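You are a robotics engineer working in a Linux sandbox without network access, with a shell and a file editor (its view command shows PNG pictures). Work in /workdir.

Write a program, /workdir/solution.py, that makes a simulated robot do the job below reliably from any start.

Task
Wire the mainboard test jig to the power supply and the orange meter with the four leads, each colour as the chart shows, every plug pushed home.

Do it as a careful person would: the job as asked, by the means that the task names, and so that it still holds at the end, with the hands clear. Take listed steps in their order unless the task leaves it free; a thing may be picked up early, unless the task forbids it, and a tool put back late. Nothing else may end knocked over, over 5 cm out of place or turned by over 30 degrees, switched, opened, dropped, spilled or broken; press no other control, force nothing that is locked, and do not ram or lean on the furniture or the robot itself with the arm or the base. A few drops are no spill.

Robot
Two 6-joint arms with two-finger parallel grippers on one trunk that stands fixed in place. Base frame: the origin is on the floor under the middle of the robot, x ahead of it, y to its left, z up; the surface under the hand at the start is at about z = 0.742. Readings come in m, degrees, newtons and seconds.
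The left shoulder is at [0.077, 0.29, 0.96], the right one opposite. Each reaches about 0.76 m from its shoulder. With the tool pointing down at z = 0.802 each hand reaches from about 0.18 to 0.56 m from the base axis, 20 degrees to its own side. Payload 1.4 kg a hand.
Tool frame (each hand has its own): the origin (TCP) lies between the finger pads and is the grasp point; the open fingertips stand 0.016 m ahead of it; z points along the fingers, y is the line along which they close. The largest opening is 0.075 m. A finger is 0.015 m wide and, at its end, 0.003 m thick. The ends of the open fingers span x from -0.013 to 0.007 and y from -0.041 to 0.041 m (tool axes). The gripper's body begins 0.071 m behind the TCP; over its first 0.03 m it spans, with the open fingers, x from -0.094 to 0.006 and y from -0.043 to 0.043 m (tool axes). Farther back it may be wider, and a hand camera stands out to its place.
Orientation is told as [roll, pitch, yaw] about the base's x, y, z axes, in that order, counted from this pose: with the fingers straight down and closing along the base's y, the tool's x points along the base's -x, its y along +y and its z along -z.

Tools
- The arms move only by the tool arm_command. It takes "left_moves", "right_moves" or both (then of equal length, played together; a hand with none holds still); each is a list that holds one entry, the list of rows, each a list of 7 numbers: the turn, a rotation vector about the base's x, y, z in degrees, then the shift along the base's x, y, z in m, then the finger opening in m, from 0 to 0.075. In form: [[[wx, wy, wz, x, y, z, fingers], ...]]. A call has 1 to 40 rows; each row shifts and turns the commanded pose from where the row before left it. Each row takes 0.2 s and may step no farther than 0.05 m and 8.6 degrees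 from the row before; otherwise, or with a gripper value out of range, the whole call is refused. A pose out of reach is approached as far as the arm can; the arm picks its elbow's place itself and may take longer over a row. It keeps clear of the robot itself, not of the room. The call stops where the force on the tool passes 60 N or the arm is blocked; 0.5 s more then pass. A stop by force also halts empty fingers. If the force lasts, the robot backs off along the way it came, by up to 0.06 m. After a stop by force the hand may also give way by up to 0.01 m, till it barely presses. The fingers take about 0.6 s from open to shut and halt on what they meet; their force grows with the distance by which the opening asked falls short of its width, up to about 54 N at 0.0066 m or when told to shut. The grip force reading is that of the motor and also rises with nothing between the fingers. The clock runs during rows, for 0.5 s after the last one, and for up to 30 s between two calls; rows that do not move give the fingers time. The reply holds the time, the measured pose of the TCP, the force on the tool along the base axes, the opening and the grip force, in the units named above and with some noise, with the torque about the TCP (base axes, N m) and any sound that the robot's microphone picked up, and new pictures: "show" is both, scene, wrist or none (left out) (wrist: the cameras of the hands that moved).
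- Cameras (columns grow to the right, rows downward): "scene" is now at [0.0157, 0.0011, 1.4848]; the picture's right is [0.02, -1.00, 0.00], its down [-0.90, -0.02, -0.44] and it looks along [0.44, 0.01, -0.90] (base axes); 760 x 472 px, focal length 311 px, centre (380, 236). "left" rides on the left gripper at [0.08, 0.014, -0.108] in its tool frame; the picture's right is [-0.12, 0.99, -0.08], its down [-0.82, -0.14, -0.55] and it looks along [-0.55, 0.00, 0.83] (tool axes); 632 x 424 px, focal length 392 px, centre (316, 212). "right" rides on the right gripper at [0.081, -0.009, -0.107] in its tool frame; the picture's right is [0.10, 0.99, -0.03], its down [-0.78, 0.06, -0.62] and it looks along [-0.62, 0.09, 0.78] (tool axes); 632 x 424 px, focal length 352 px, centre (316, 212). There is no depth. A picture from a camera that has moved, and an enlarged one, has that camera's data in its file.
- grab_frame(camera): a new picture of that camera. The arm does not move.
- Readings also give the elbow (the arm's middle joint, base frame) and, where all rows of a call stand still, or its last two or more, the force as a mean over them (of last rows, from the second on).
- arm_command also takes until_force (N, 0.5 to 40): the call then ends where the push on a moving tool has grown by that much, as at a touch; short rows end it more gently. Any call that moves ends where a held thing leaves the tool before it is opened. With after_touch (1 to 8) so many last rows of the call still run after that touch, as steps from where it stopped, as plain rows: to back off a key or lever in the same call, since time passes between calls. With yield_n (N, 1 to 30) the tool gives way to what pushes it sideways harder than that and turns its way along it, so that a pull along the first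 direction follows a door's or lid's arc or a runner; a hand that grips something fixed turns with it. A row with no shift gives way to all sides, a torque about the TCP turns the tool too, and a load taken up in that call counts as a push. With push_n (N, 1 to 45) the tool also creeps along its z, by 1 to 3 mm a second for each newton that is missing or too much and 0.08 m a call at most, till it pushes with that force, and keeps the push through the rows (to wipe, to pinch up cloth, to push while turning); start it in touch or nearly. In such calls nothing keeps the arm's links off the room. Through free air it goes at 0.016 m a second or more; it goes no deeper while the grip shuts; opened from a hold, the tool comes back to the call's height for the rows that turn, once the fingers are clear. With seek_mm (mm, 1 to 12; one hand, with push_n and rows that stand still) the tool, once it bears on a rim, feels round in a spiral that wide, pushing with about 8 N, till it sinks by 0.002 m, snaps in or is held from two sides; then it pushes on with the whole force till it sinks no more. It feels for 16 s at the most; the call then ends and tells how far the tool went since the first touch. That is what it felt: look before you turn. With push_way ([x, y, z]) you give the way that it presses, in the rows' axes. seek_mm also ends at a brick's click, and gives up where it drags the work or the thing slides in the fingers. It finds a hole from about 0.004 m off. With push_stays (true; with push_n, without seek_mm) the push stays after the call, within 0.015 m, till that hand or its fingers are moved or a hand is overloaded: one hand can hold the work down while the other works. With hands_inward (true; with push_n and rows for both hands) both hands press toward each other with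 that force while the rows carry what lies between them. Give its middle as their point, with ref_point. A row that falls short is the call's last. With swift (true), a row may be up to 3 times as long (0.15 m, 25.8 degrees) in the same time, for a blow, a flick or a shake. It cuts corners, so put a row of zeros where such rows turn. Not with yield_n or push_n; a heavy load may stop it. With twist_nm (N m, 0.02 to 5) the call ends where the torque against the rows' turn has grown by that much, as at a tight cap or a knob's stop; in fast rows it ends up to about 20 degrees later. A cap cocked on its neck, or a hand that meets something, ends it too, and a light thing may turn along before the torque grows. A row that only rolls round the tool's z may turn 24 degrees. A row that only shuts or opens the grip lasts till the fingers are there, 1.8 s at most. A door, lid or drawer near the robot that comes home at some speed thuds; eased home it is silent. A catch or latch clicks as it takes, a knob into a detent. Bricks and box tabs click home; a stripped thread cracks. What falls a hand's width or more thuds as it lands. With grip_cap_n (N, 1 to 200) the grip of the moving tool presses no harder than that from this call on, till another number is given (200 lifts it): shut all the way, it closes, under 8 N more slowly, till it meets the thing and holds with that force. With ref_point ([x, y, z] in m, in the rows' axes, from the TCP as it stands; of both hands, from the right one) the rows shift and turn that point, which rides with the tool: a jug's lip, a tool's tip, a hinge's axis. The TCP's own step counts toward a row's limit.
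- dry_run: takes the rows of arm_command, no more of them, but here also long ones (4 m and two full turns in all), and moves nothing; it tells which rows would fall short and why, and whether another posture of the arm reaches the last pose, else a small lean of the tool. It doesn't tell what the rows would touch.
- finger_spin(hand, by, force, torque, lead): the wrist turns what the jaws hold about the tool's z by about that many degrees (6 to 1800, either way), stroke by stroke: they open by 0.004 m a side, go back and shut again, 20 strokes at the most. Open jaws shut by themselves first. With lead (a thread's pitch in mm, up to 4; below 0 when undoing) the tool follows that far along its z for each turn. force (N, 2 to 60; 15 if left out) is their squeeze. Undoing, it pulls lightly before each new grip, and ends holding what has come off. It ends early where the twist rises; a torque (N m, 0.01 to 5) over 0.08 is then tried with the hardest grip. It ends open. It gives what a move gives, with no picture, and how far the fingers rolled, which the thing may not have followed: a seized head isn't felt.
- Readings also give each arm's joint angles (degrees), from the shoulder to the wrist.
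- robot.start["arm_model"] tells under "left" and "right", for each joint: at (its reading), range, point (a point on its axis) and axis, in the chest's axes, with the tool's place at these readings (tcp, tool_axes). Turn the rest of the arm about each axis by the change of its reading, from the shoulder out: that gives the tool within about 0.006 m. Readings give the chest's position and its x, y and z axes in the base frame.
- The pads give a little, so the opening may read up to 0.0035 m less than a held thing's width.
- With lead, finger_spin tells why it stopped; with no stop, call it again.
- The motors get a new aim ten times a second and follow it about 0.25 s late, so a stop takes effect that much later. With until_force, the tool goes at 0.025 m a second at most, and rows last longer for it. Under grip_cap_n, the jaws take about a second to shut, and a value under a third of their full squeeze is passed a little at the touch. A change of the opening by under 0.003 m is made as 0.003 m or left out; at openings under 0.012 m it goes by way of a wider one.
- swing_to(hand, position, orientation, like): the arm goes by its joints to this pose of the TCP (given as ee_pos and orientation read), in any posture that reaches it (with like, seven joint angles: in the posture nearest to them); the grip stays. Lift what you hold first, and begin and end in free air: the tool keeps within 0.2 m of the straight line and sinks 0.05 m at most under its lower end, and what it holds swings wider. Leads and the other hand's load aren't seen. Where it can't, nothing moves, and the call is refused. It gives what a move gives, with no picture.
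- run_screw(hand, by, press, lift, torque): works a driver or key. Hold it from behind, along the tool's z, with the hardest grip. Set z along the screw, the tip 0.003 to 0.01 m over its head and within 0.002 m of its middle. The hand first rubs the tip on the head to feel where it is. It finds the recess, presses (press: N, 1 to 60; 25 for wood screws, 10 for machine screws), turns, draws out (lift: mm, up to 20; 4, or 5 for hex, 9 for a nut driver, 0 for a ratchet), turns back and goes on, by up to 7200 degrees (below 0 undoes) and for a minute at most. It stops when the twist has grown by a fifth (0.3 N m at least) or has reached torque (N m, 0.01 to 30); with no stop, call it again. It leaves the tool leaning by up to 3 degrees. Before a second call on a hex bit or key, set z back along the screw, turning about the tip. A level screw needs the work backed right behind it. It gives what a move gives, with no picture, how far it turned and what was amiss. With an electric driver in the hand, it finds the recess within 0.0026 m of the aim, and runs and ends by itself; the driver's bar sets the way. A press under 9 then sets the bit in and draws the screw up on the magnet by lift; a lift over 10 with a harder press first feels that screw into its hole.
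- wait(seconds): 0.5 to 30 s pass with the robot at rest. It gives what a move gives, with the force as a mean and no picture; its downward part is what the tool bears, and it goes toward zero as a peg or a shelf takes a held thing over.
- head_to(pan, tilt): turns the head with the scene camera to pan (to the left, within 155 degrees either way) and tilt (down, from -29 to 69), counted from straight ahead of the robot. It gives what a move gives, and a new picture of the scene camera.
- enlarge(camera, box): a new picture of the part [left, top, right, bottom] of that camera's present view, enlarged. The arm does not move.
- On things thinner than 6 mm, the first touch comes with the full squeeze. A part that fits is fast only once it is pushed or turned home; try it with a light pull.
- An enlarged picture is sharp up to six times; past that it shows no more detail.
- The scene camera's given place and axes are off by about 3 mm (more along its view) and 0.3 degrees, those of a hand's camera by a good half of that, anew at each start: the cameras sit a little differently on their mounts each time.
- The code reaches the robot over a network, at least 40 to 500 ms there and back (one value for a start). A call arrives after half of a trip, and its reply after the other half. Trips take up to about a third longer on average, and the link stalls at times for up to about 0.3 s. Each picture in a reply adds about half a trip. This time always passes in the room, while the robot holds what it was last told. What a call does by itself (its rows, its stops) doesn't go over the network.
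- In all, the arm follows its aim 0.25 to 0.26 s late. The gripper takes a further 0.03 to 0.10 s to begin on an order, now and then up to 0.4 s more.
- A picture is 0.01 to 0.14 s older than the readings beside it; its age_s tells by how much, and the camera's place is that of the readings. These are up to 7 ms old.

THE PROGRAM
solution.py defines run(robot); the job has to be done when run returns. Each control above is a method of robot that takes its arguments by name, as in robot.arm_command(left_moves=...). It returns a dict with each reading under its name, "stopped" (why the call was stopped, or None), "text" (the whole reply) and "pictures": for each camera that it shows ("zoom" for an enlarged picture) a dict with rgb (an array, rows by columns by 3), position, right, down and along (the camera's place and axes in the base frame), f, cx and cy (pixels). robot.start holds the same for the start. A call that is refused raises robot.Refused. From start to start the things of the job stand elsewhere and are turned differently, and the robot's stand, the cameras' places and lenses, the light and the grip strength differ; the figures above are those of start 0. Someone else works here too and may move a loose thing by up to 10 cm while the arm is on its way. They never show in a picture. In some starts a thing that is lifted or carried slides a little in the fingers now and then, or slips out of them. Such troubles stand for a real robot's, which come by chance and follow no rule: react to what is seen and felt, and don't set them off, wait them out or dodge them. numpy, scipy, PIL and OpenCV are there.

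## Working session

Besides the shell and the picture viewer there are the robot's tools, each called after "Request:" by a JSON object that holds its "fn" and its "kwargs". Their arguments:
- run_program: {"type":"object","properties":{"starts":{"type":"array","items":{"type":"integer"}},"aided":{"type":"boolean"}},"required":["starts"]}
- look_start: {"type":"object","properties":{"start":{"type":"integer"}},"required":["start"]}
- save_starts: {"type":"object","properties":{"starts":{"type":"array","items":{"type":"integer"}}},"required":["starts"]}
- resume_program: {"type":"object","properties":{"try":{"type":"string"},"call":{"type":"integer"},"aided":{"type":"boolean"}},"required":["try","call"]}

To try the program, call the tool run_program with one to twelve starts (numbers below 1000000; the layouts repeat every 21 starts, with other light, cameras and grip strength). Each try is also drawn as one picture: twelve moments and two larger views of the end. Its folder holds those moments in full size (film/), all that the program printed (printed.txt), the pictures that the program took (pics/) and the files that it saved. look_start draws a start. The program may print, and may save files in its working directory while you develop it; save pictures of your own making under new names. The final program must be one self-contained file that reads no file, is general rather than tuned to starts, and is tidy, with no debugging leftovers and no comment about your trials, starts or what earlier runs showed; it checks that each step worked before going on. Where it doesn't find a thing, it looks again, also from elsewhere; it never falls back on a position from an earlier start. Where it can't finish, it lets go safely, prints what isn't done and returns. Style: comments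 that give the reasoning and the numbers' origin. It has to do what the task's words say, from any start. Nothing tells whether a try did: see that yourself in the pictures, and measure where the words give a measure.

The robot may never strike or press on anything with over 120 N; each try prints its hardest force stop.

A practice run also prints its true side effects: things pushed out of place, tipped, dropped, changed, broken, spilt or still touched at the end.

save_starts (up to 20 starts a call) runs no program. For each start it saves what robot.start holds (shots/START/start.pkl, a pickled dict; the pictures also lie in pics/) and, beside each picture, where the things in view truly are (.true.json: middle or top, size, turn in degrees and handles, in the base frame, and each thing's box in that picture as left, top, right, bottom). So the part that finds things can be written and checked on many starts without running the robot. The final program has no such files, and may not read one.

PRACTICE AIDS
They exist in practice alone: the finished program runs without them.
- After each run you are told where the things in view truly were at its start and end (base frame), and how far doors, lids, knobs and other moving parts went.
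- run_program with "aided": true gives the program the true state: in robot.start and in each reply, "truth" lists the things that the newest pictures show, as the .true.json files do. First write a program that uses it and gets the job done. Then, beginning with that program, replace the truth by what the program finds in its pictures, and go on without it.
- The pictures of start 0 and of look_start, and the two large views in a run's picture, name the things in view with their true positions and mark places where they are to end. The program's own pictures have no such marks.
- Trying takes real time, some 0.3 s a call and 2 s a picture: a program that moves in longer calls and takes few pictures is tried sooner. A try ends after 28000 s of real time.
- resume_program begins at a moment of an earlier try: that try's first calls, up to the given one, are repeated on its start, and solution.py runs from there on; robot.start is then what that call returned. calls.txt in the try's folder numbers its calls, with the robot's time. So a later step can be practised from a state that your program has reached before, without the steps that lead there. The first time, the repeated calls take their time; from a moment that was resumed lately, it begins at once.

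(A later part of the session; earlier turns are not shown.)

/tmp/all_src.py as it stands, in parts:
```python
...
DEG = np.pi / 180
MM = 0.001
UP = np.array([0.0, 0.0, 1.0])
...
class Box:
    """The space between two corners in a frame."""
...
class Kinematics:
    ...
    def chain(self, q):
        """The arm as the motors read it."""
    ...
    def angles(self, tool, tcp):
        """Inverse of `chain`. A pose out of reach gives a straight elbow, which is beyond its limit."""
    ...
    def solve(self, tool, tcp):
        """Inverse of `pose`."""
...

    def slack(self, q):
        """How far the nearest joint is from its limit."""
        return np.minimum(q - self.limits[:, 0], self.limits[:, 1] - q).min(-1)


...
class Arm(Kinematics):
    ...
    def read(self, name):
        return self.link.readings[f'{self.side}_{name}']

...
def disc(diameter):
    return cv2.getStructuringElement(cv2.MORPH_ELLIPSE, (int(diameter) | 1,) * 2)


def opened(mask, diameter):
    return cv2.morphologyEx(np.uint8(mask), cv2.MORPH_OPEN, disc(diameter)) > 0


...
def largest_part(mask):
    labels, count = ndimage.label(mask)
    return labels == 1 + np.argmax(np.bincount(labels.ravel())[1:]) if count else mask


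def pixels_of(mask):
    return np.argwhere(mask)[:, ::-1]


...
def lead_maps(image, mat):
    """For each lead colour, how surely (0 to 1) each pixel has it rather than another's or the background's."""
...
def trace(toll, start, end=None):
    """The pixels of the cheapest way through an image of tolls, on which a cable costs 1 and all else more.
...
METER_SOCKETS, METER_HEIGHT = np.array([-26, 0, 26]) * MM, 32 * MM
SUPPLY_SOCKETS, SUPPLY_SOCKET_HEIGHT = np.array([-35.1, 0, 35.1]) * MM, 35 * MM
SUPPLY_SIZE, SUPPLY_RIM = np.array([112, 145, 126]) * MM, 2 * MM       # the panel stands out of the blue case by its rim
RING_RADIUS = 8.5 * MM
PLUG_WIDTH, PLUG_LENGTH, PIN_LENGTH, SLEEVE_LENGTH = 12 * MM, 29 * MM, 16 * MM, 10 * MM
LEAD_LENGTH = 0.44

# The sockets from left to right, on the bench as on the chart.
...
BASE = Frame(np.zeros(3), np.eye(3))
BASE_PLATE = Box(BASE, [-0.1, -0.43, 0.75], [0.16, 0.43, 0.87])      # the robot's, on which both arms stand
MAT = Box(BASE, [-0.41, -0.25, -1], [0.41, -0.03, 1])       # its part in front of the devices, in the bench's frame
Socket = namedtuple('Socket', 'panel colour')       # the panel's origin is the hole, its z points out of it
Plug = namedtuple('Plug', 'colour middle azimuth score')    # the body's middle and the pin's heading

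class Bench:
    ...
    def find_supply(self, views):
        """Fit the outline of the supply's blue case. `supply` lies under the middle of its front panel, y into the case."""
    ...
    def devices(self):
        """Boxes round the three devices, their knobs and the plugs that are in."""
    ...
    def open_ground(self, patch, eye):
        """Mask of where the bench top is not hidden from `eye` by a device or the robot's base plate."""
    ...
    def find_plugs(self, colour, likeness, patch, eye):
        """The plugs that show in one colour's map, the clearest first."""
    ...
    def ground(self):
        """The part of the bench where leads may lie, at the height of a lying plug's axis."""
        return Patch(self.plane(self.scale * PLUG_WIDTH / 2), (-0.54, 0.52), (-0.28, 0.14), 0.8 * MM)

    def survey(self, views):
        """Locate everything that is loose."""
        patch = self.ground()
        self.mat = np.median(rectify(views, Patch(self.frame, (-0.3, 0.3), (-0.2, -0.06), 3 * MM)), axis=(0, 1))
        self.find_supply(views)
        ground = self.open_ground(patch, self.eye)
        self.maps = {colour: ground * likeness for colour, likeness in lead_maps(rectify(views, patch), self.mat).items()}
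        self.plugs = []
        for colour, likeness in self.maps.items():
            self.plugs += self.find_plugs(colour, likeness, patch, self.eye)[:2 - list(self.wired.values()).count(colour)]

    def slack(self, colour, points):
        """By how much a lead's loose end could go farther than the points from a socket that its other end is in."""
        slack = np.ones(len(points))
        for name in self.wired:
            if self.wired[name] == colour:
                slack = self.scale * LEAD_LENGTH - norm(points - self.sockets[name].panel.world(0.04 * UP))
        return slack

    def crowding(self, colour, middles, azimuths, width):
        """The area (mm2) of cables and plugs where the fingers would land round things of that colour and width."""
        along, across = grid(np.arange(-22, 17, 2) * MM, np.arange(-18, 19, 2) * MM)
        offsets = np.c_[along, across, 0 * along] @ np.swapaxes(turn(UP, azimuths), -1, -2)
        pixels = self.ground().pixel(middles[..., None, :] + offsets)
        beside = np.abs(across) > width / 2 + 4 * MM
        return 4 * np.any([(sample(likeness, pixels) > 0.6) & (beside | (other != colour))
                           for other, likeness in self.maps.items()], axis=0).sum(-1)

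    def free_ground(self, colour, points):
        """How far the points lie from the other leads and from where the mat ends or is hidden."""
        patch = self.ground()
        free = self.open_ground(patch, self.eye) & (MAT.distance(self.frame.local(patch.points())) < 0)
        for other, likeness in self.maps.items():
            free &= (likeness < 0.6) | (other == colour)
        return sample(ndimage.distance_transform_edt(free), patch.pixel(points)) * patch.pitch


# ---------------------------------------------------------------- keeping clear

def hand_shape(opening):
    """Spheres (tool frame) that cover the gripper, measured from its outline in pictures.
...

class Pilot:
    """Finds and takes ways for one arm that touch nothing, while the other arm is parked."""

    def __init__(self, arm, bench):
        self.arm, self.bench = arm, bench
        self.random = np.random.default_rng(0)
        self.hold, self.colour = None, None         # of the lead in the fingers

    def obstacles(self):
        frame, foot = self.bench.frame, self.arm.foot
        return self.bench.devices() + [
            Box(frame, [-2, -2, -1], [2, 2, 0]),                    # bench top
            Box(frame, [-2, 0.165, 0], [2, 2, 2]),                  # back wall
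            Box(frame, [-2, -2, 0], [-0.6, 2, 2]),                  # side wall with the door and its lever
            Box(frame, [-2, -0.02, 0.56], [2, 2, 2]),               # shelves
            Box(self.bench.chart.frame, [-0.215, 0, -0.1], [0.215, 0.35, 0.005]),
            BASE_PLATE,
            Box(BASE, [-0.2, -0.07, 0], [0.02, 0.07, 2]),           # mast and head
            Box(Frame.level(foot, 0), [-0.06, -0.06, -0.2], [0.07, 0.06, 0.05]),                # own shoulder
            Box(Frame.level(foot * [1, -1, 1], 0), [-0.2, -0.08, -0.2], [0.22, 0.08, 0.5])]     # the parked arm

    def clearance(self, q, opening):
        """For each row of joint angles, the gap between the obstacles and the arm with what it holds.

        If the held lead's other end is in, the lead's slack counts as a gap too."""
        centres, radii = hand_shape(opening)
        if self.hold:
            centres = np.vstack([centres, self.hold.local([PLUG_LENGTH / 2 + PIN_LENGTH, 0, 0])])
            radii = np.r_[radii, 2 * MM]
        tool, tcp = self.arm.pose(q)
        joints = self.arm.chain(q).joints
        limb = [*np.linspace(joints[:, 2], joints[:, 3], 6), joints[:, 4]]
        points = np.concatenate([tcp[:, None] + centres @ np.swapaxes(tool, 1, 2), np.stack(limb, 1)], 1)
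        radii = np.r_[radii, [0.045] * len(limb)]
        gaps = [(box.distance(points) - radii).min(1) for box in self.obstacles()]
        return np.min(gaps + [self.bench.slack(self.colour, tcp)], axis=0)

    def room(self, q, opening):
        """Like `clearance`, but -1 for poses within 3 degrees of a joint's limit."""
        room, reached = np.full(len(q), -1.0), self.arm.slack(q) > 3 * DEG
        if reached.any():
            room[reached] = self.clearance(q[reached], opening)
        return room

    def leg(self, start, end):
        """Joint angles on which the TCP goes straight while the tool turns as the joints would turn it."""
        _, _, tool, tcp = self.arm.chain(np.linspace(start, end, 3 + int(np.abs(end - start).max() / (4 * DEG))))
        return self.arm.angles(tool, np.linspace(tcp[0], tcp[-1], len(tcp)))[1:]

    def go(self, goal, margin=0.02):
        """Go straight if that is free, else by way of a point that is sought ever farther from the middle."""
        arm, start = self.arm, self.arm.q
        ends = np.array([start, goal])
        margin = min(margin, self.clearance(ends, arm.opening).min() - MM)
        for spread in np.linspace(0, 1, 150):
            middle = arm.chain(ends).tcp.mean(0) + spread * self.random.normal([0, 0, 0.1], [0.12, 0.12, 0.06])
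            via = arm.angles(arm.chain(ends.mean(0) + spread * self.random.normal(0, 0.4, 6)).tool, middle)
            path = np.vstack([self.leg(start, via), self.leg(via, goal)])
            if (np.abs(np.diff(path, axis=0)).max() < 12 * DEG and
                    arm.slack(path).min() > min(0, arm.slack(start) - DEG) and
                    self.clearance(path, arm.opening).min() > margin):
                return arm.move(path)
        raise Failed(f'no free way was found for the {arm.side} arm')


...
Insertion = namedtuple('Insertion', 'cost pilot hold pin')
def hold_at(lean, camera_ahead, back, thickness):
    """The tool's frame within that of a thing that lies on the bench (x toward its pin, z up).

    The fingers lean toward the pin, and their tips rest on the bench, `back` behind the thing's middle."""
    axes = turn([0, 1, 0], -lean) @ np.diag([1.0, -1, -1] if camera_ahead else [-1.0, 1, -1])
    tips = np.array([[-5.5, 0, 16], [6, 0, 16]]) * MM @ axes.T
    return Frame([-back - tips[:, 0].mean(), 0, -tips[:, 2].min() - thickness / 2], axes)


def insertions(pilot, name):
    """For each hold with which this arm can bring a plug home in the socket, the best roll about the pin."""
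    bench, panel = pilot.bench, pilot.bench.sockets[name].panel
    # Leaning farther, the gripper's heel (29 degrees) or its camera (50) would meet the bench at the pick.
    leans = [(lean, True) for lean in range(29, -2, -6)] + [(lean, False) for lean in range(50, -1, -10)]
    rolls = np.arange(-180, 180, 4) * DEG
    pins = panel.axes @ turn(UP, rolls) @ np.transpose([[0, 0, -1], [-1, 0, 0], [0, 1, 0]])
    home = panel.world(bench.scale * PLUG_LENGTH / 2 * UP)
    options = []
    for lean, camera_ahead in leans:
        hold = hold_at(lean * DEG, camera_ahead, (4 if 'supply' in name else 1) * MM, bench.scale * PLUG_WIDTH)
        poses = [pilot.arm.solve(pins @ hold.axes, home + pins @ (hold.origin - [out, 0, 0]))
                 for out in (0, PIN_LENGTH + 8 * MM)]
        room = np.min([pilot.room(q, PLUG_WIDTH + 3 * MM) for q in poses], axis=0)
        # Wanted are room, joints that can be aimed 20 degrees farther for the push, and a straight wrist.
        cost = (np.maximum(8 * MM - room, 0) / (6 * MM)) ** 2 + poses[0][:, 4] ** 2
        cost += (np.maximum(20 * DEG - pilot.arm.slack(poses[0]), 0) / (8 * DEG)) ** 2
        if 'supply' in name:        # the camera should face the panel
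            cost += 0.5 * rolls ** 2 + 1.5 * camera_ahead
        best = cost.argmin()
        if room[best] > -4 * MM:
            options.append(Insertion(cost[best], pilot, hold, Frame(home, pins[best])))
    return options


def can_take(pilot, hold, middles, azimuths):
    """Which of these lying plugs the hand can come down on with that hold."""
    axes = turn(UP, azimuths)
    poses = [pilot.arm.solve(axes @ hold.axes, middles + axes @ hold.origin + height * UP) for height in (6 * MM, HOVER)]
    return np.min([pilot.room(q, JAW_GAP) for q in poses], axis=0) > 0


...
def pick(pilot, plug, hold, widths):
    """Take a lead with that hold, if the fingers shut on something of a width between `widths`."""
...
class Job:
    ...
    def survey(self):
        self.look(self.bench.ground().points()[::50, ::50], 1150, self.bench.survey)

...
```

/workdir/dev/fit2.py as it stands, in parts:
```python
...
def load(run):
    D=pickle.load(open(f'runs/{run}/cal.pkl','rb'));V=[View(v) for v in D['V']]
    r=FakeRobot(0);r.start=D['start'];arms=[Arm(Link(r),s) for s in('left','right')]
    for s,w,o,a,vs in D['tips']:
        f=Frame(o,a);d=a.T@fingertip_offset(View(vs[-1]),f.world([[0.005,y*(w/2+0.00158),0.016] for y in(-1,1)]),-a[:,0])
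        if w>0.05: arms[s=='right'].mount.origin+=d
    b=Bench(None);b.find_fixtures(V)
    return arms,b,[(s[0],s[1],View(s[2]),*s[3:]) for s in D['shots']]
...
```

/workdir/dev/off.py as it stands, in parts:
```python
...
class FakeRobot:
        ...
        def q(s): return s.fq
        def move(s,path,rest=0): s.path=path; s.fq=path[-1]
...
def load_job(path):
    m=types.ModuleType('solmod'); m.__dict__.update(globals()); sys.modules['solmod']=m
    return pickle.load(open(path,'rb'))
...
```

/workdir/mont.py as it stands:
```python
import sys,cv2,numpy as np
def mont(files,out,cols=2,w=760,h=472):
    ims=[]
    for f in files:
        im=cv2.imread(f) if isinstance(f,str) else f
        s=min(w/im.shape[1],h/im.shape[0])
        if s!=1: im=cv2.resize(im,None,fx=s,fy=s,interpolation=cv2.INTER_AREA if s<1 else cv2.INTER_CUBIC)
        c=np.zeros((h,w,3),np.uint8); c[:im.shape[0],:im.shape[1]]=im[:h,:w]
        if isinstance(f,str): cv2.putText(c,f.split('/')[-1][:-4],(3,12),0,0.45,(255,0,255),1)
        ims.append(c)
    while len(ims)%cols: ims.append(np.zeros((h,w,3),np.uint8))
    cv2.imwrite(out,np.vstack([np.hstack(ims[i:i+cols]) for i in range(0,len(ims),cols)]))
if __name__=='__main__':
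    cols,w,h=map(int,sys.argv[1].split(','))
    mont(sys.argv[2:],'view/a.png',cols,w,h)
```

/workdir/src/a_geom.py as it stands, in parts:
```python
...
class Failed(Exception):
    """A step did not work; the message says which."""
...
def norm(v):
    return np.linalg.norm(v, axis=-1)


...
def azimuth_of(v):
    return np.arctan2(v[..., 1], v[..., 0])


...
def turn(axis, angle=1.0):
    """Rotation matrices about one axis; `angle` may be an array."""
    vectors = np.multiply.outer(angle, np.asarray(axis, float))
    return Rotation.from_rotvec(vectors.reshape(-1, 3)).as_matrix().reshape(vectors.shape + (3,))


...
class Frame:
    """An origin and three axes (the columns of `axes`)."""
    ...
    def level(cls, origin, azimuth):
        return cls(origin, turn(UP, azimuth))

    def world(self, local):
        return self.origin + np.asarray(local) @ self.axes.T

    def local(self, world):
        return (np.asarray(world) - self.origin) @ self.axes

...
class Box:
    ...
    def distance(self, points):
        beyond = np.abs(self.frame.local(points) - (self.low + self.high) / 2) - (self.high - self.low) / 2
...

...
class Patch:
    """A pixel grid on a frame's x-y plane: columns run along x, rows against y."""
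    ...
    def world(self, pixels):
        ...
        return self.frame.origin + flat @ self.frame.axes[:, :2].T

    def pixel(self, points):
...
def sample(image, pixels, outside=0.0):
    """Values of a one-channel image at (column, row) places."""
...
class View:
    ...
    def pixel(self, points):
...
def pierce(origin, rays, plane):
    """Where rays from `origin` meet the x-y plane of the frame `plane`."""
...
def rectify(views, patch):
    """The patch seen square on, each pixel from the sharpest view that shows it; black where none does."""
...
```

View /workdir/view/a.png

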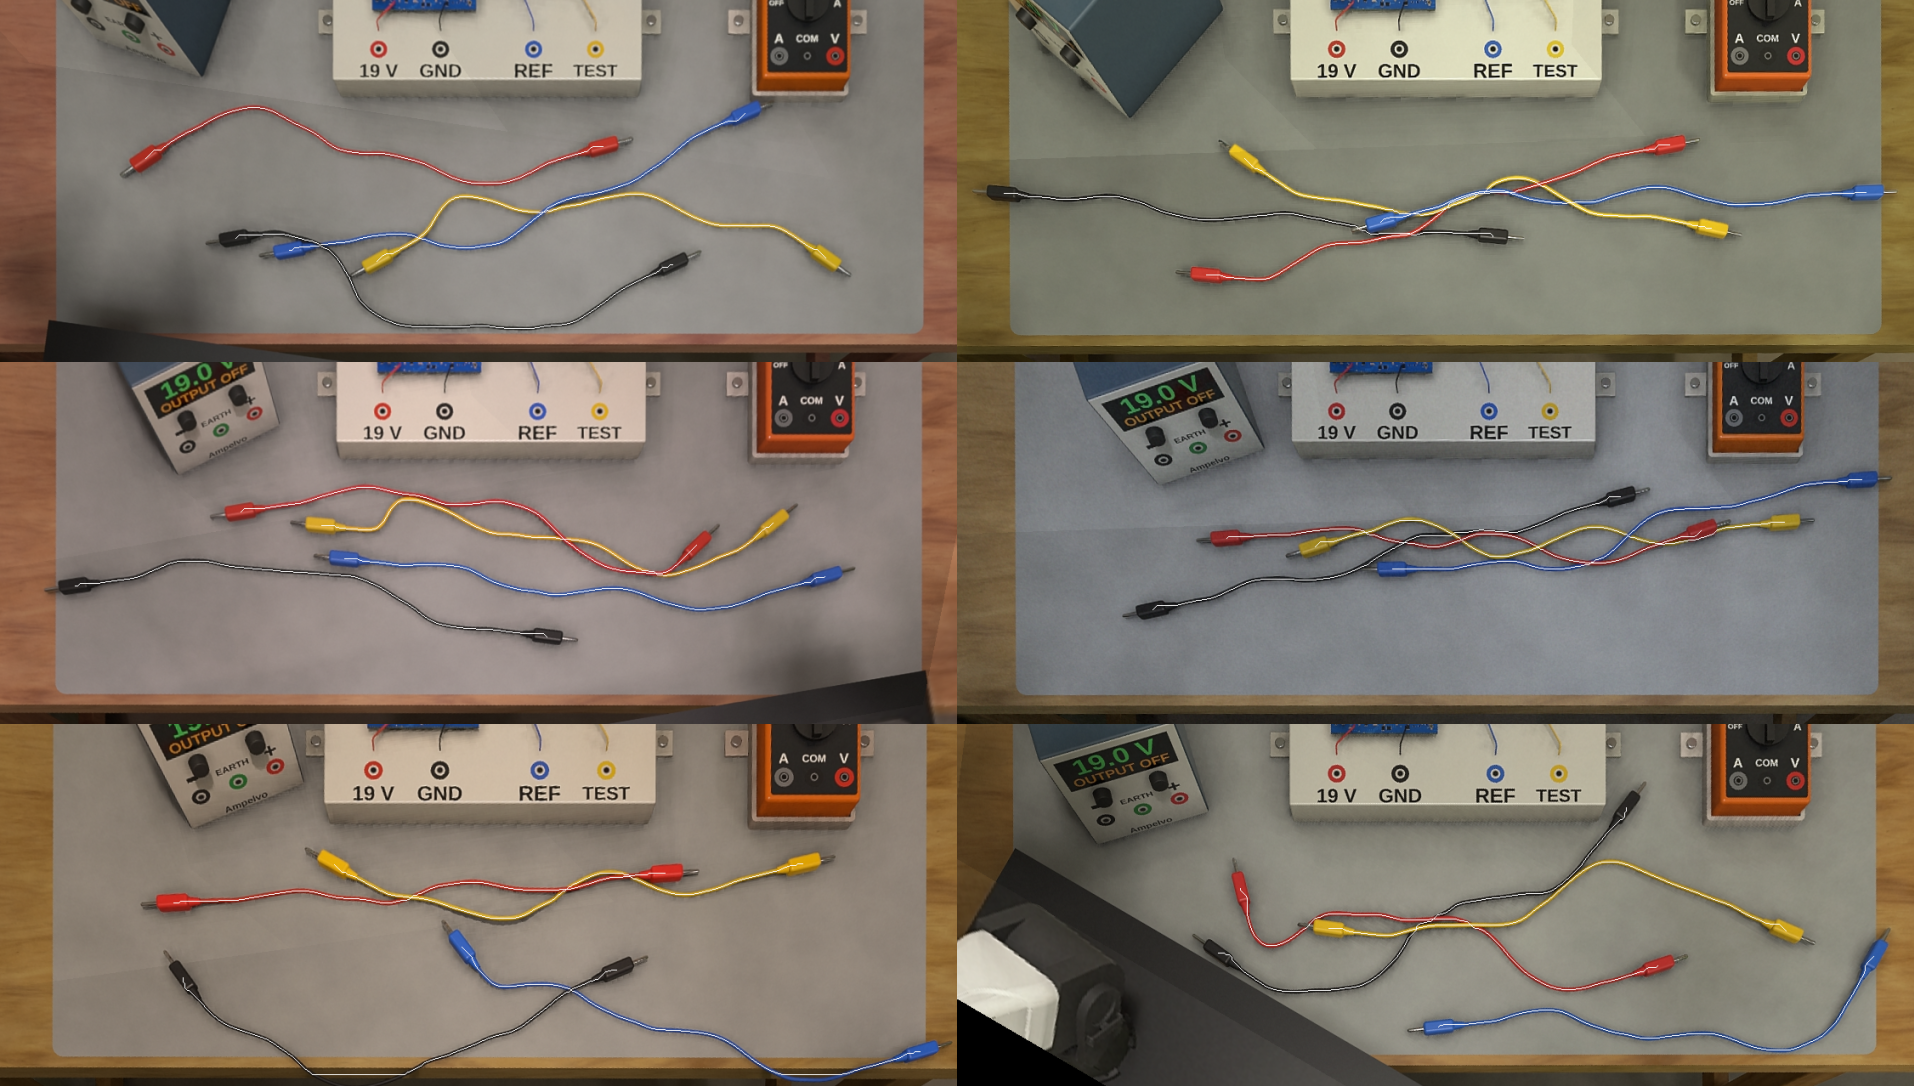

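```bash
cd /workdir && python3 - <<'E'
def sub(f,a,b):
    s=open(f).read(); assert s.count(a)==1,(f,a,s.count(a)); open(f,'w').write(s.replace(a,b))
def between(f,a,b,new):
    s=open(f).read(); i=s.index(a); j=s.index(b,i) if b else len(s); open(f,'w').write(s[:i]+new+s[j:])
open('ed.py','w').write('''def sub(f,a,b):
    f='/workdir/src/'+f+'.py'; s=open(f).read(); assert s.count(a)==1,(f,a,s.count(a)); open(f,'w').write(s.replace(a,b))
def between(f,a,b,new):
    f='/workdir/src/'+f+'.py'; s=open(f).read(); i=s.index(a); j=s.index(b,i) if b else len(s); open(f,'w').write(s[:i]+new+s[j:])
''')
from ed import *
sub('e_bench',"* MM, 35 * MM\n","* MM, 33 * MM\n")
sub('e_bench',"LEAD_LENGTH = 0.44\n","""LEAD_LENGTH = 0.465         # between the middles of its plugs; the one size that does not vary
ARCH_HEIGHT = 0.13          # how high a cable rises from a plug that stands in the jig or the meter
""")
sub('e_bench',"[-0.1, -0.43, 0.75], [0.16, 0.43, 0.87])      # the robot's, on which both arms stand","[-0.1, -0.43, 0.75], [0.16, 0.43, 0.87])      # the robot's, on which both arms stand")
sub('e_bench',"Plug = namedtuple('Plug', 'colour middle azimuth score')    # the body's middle and the pin's heading",
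"# A plug that lies on the bench: the middle of its body, the heading of its pin, and how clearly it shows.\nPlug = namedtuple('Plug', 'colour middle azimuth score')")
between('e_bench',"    def survey(self, views):","    def crowding(",'''    def survey(self, views):
        """Locate everything that is loose."""
        patch = self.ground()
        self.mat = np.median(rectify(views, Patch(self.frame, (-0.3, 0.3), (-0.2, -0.06), 3 * MM)), axis=(0, 1))
        self.find_supply(views)
        self.visible = self.open_ground(patch, self.eye)
        self.maps = {colour: self.visible * likeness
                     for colour, likeness in lead_maps(rectify(views, patch), self.mat).items()}
        self.plugs = []
        for colour, likeness in self.maps.items():
            loose = 2 - len(self.anchors(colour))
            if loose:
                self.plugs += self.find_plugs(colour, likeness, patch, self.eye)[:loose] or [self.hidden_plug(colour)]

    def anchors(self, colour):
        """Where the lead's cable leaves those of its plugs that are in."""
        return [self.sockets[name].panel.world((PLUG_LENGTH + SLEEVE_LENGTH) * UP)
                for name in self.wired if self.wired[name] == colour]

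    def follow(self, colour, start, end=None):
        """Points along a lead. Where its colour is missing, it rather runs under something than over bare ground."""
        patch = self.ground()
        cover = cv2.dilate(np.max([*self.maps.values(), 1.0 - self.visible], axis=0), disc(3))
        toll = 1 + 10 * (1 - cv2.GaussianBlur(self.maps[colour], (0, 0), 1)) ** 2 + 30 * (1 - cover)
        ends = [patch.pixel(pierce(self.eye, point - self.eye, patch.frame))
                for point in (start, end) if point is not None]
        return patch.world(ndimage.gaussian_filter1d(trace(toll, *ends) * 1.0, 6, axis=0, mode='nearest'))

    def hidden_plug(self, colour):
        """A stand-in for a plug that does not show: where its cable is last seen."""
        seen = largest_part(opened(self.maps[colour] > 0.6, 3))
        if not seen.any():
            raise Failed(f'the {colour} lead was not found')
        course = self.follow(colour, self.follow(colour, self.ground().world(pixels_of(seen)[0]))[-1])
        for anchor in self.anchors(colour):
            course = course if norm(course[0] - anchor) > norm(course[-1] - anchor) else course[::-1]
        return Plug(colour, course[0], azimuth_of(course[0] - course[:30][-1]), 0)

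    def course(self, plug):
        """Points along the cable, from this plug on."""
        others = [other.middle for other in self.plugs if other.colour == plug.colour and other is not plug]
        return self.follow(plug.colour, plug.middle, *others, *self.anchors(plug.colour))

    def uncovered(self, plug):
        """The points of the cable's course up to where it first runs under another lead."""
        course = self.course(plug)
        pixels = self.ground().pixel(course)
        covered = np.any([sample(self.maps[other], pixels) > 0.7 for other in self.maps if other != plug.colour], axis=0)
        return course[:1 + np.argmax(np.r_[covered, True])]

    def slack(self, colour, points):
        """By how much the lead's loose plug could go beyond the points; the bends at its two ends take 0.055 m."""
        return np.min([LEAD_LENGTH - 0.055 - norm(points - anchor) for anchor in self.anchors(colour)] +
                      [np.ones(len(points))], axis=0)

''')
sub('e_bench',"free = self.open_ground(patch, self.eye) & (","free = self.visible & (")

between('f_plan',"class Pilot:",None,'''class Pilot:
    """Finds and takes ways for one arm that touch nothing, while the other arm is parked."""

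    def __init__(self, arm, bench):
        self.arm, self.bench = arm, bench
        self.random = np.random.default_rng(0)
        self.colour = None          # of the lead that is being worked on
        self.hold = None            # the tool's frame within the plug's, while the fingers are shut on that lead

    def obstacles(self):
        frame, foot = self.bench.frame, self.arm.foot
        plugs = [Box(Frame.level(plug.middle, plug.azimuth), [-0.02, -0.006, -0.006], [0.015, 0.006, 0.006])
                 for plug in self.bench.plugs if plug.score and plug.colour != self.colour]
        return self.bench.devices() + plugs + [
            Box(frame, [-2, -2, -1], [2, 2, 0]),                    # bench top
            Box(frame, [-2, 0.165, 0], [2, 2, 2]),                  # back wall
            Box(frame, [-2, -2, 0], [-0.6, 2, 2]),                  # side wall with the door and its lever
            Box(frame, [-2, -0.02, 0.56], [2, 2, 2]),               # shelves
            Box(self.bench.chart.frame, [-0.215, 0, -0.1], [0.215, 0.35, 0.005]),
            Box(BASE, BASE_PLATE.low, BASE_PLATE.high + 0.018),     # with the gap that the robot keeps from itself
            Box(BASE, [-0.2, -0.07, 0], [0.02, 0.07, 2]),           # mast and head
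            Box(Frame.level(foot, 0), [-0.06, -0.06, -0.2], [0.07, 0.06, 0.05]),                # own shoulder
            Box(Frame.level(foot * [1, -1, 1], 0), [-0.2, -0.08, -0.2], [0.22, 0.08, 0.5])]     # the parked arm

    def spheres(self, q, opening):
        """For each row of joint angles, the centres of spheres that cover the hand, a held pin and the forearm."""
        centres, radii = hand_shape(opening)
        if self.hold:
            centres = np.vstack([centres, self.hold.local([PLUG_LENGTH / 2 + PIN_LENGTH, 0, 0])])
            radii = np.r_[radii, 2 * MM]
        tool, tcp = self.arm.pose(q)
        joints = self.arm.chain(q).joints
        limb = np.stack([*np.linspace(joints[:, 2], joints[:, 3], 6), joints[:, 4]], 1)
        return (np.concatenate([tcp[:, None] + centres @ np.swapaxes(tool, 1, 2), limb], 1),
                np.r_[radii, 0.045, 0.045, 0.05, 0.06, 0.07, 0.06, 0.045])

    def clearance(self, q, opening):
        """The gap between the arm and the obstacles. If a held lead's other end is in, its slack counts as a gap too."""
        centres, radii = self.spheres(q, opening)
        gaps = [(box.distance(centres) - radii).min(1) for box in self.obstacles()]
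        if self.hold:
            gaps.append(self.bench.slack(self.colour, self.arm.pose(q)[1]))
        return np.min(gaps, axis=0)

    def room(self, q, opening):
        """Like `clearance`, but -1 for poses within 3 degrees of a joint's limit."""
        room, reached = np.full(len(q), -1.0), self.arm.slack(q) > 3 * DEG
        if reached.any():
            room[reached] = self.clearance(q[reached], opening)
        return room

    def altitude(self, q):
        """The height of the arm's lowest point over the bench."""
        centres, radii = self.spheres(q, self.arm.opening)
        return (centres[..., 2] - radii).min(1) - self.bench.height

    def leg(self, start, end):
        """Joint angles on which the TCP goes straight while the tool turns as the joints would turn it."""
        _, _, tool, tcp = self.arm.chain(np.linspace(start, end, 3 + int(np.abs(end - start).max() / (4 * DEG))))
        return self.arm.angles(tool, np.linspace(tcp[0], tcp[-1], len(tcp)))[1:]

    def go(self, goal, margin=0.02):
        """Go straight if that is free, else by way of a point that is sought ever farther from the middle."""
        arm, start = self.arm, self.arm.q
        ends = np.array([start, goal])
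        margin = min(margin, self.clearance(ends, arm.opening).min() - 2 * MM)
        floor = min(ARCH_HEIGHT, *self.altitude(ends)) - 0.02
        for spread in np.linspace(0, 1, 150):
            middle = arm.chain(ends).tcp.mean(0) + spread * self.random.normal([0, 0, 0.1], [0.12, 0.12, 0.06])
            via = arm.angles(arm.chain(ends.mean(0) + spread * self.random.normal(0, 0.4, 6)).tool, middle)
            path = np.vstack([self.leg(start, via), self.leg(via, goal)])
            if (np.abs(np.diff(path, axis=0)).max() < 12 * DEG and
                    arm.slack(path).min() > min(0, arm.slack(start) - DEG) and
                    self.altitude(path).min() > floor and self.clearance(path, arm.opening).min() > margin):
                return arm.move(path)
        raise Failed(f'no free way was found for the {arm.side} arm')

    def raised(self, q):
        """The pose straight over q that is above the arches of the leads, or as near to that as there is room."""
        tool, tcp = self.arm.pose(q)
        rises = np.linspace(0, max(ARCH_HEIGHT - self.altitude(q[None])[0], 0), 10)
        poses = self.arm.solve(tool, tcp + np.outer(rises, UP))
        room = self.room(poses, self.arm.opening)
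        return poses[np.argmin(np.r_[room[1:] > np.clip(room[0] - 2 * MM, 0, 0.01), False])]

    def hop(self, goal):
        """Go up, over and down: a cable that is met from above gives way, but one met from the side is dragged along."""
        for pose in (self.raised(self.arm.q), self.raised(goal)):
            if min(np.abs(pose - self.arm.q).max(), np.abs(pose - goal).max()) > 2 * DEG:
                self.go(pose)
        self.go(goal)


''')

between('h_hold',"    tips = np.array([[-5.5","def insertions",'''    tips = np.array([[-12.5, 0, 16], [0, 0, 16], [6, 0, 16]]) * MM @ axes.T      # heel, middle and toe of a fingertip
    return Frame([-back - tips[1, 0], 0, -tips[:, 2].min() - thickness / 2], axes)


''')
between('h_hold',"def insertions","def can_take",'''def insertions(pilot, name, toward):
    """For each hold with which this arm can bring a plug home in the socket, the best roll about the pin.

    `toward` is the direction in which the cable will leave."""
    arm, bench, panel = pilot.arm, pilot.bench, pilot.bench.sockets[name].panel
    # Leaning farther, the gripper's heel (29 degrees) or its camera (50) would meet the bench at the pick.
    leans = [(lean, True) for lean in range(29, -2, -6)] + [(lean, False) for lean in range(50, -1, -10)]
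    rolls = np.arange(-180, 180, 4) * DEG
    pins = panel.axes @ turn(UP, rolls) @ np.transpose([[0, 0, -1], [-1, 0, 0], [0, 1, 0]])
    home = panel.world(bench.scale * PLUG_LENGTH / 2 * UP)
    spare = np.array([6, 6, 10, 20, 20, 12]) * DEG      # by this much the joints are aimed farther for the push
    options = []
    for lean, camera_ahead in leans:
        hold = hold_at(lean * DEG, camera_ahead, (4 if 'supply' in name else 1) * MM, bench.scale * PLUG_WIDTH)
        poses = [arm.solve(pins @ hold.axes, home + pins @ (hold.origin - [out, 0, 0]))
                 for out in (0, PIN_LENGTH + 12 * MM)]
        room = np.min([pilot.room(q, PLUG_WIDTH + 3 * MM) for q in poses], axis=0)
        # Wanted are room, a straight wrist, range to spare, and that the cable falls away from the hand.
        cost = (np.maximum(8 * MM - room, 0) / (6 * MM)) ** 2 + poses[0][:, 4] ** 2
        cost += (np.minimum(arm.slack(poses[0], spare), 0) / (8 * DEG)) ** 2
        if 'supply' in name:        # the camera should face the panel
            cost += 0.5 * rolls ** 2 + 1.5 * camera_ahead
        else:
            cost += 0.4 * (1 - pins @ hold.axes[:, 2] @ toward)
        best = cost.argmin()
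        if room[best] > -4 * MM:
            options.append(Insertion(cost[best], pilot, hold, Frame(home, pins[best])))
    return options


''')
between('b_kin',"    def slack(self, q):",None,'''    def slack(self, q, spare=0):
        """How far the nearest joint is from its limit, beyond what it should have to spare."""
        return (np.minimum(q - self.limits[:, 0], self.limits[:, 1] - q) - spare).min(-1)


''')
E
cat > t2.py <<'E'
exec(open('/workdir/dev/off.py').read())
R='runs/030_start8'; log=pickle.load(open(R+'/log.pkl','rb')); job=load_job(R+'/s2.pkl'); b=job.bench
p=job.pilots[0]; a=p.arm
a.link.readings=log[203][2]; q=a.q
c,r=p.spheres(q[None],0.012); box=b.devices()[6]
print((box.distance(c[0,-7:])*1e3).round(), b.supply.local(c[0,-7:]).round(3))
E
python3 t2.py; ls runs/030_start8/film; ls dev
```

```text
[273. 231. 194. 164. 146. 144. 120.] [[ 0.121 -0.1    0.369]
 [ 0.134 -0.092  0.321]
 [ 0.146 -0.085  0.273]
 [ 0.159 -0.077  0.225]
 [ 0.172 -0.07   0.177]
 [ 0.185 -0.062  0.128]
 [ 0.127 -0.096  0.098]]
00_0s.png
01_13s.png
02_37s.png
03_59s.png
04_86s.png
05_117s.png
06_148s.png
07_195s.png
08_237s.png
09_279s.png
10_312s.png
11_375s.png
am.py
arm2.py
ba.py
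cal0.py
d1.py
d2.py
d3.py
d4.py
d5.py
d6.py
d7.py
devlib.py
e1.py
e10.py
e11.py
e12.py
e13.py
e2.py
e3.py
e4.py
e5.py
e6.py
e7.py
e8.py
e9.py
fit2.py
fit3.py
fitc.py
fitm.py
kin.py
off.py
t1.py
t2.py
t3.py
t4.py
t5.py
t6.py
t7.py
util.py
```

```bash
cd /workdir && cat > t2.py <<'E'
exec(open('/workdir/dev/off.py').read())
R='runs/030_start8'; log=pickle.load(open(R+'/log.pkl','rb')); job=load_job(R+'/s2.pkl'); b=job.bench
p=job.pilots[0]; a=p.arm
for i in (190,198,201,202,203):
  a.link.readings=log[i][2]; q=a.q
  c,r=p.spheres(q[None],0.012)
  print(i,np.degrees(q).round(),b.frame.local(a.frame().origin),[(k,int((bx.distance(c[0,-7:])*1e3).min())) for k,bx in enumerate(p.obstacles()) if bx.distance(c[0,-7:]).min()<0.12], a.read('wrist_force'))
print(b.frame.local(c[0,-7:]))
E
python3 t2.py; python3 ins.py runs/030_start8 | cut -c1-300 | head -20; python3 mont.py 2,760,472 runs/030_start8/film/10_312s.png runs/030_start8/film/11_375s.png
```

```text
190 [-15.  52. 109.  82. -30. 101.] [-0.2787 -0.0807  0.0428] [(0, 100), (10, 99), (16, 101), (21, 115)] [-1.3, -0.7, 0.9]
198 [-14.  52. 110.  82. -33. 103.] [-0.2865 -0.0761  0.0431] [(0, 97), (1, 119), (10, 95), (16, 100), (21, 115)] [0.5, -2.1, -2.4]
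201 [-13.  52. 111.  80. -33. 103.] [-0.2901 -0.0759  0.0411] [(0, 96), (1, 118), (6, 119), (10, 92), (16, 98), (21, 112)] [-0.2, -1.6, -2.0]
202 [-13.  52. 111.  80. -34. 103.] [-0.2922 -0.0754  0.0403] [(0, 96), (1, 118), (6, 118), (10, 90), (12, 119), (16, 97), (21, 110)] [0.9, -4.1, 1.2]
203 [-13.  53. 110.  83. -34. 106.] [-0.2894 -0.0752  0.0424] [(0, 95), (1, 114), (10, 92), (16, 98), (21, 114)] [-0.4, -1.3, 2.6]
[[-0.1329 -0.0997  0.3695]
 [-0.1227 -0.0889  0.3213]
 [-0.1125 -0.078   0.273 ]
 [-0.1023 -0.0672  0.2248]
 [-0.0921 -0.0564  0.1766]
 [-0.0819 -0.0456  0.1284]
 [-0.1282 -0.0946  0.098 ]]
== runs/030_start8
 <s0@100> meter V yellow [ 0.3202 -0.1345] 278 crowd 4 [('right', 0.0, ([0.87, 0.  , 0.48]))]
   g10.5 r0.8[-0.6 1.4 0.8]      |t -2 -1 1 1 1 |s(0) 1.3 1.9 2.1 3.8 4.8 |p(-0.5,-4.4) 9 13 18 23 |uF20/11 18
 <s1@140> supply - black [-0.2124 -0.1551] 101 crowd 0 []
  stage left 2.45 0.04185020930386212 [-0.2124 -0.1551 -0.222  -0.1144] 101 106
["left hand out of reach, approached as far as the arm can: row 22 (row 22: the arm would meet the robot's body; short by 0.005 m and 1.0 degrees)"]
supply -: the left arm was stopped: out of reach.
 <s2@150> supply - black [-0.2124 -0.1551] 101 crowd 0 []
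  stage left 2.34 0.04184653202217827 [-0.2124 -0.1551 -0.2316 -0.1084] 101 109
   g2.0 <s3@173> supply - black [-0.2325 -0.1093] 103 crowd 0 [('left', 3.8, ([1.  , 0.  , 0.09]))]
   g10.5 r0.69[1.2 8.6 5.5] r0.42[-2.1 2.5 1.4] r0.36[17.1 -3.3 0.5] r0.79[-1.4 2.7 2.1]      |t -4 -3 -1 -0 0 |s(1) -0.2 0.1 0.2 0.4 1.1 1.5 2.7
  [203] heard None stopped stopped in row 3 (left hand): the arm was blocked (forearm on something outside); the commanded pose is now the measured one
supply -: the left arm was stopped: stopped in row 3 (left hand): the arm was blocked (forearm on something outside); the commanded pose is now the measured one.
  [209] heard None stopped stopped in row 3 (left hand): the force on the tool passed its limit at 65 N (the readings are from after the stop); the commanded pose is now the measured one
Traceback (most recent call last):
  File "solution.py", line 1385, in run
```

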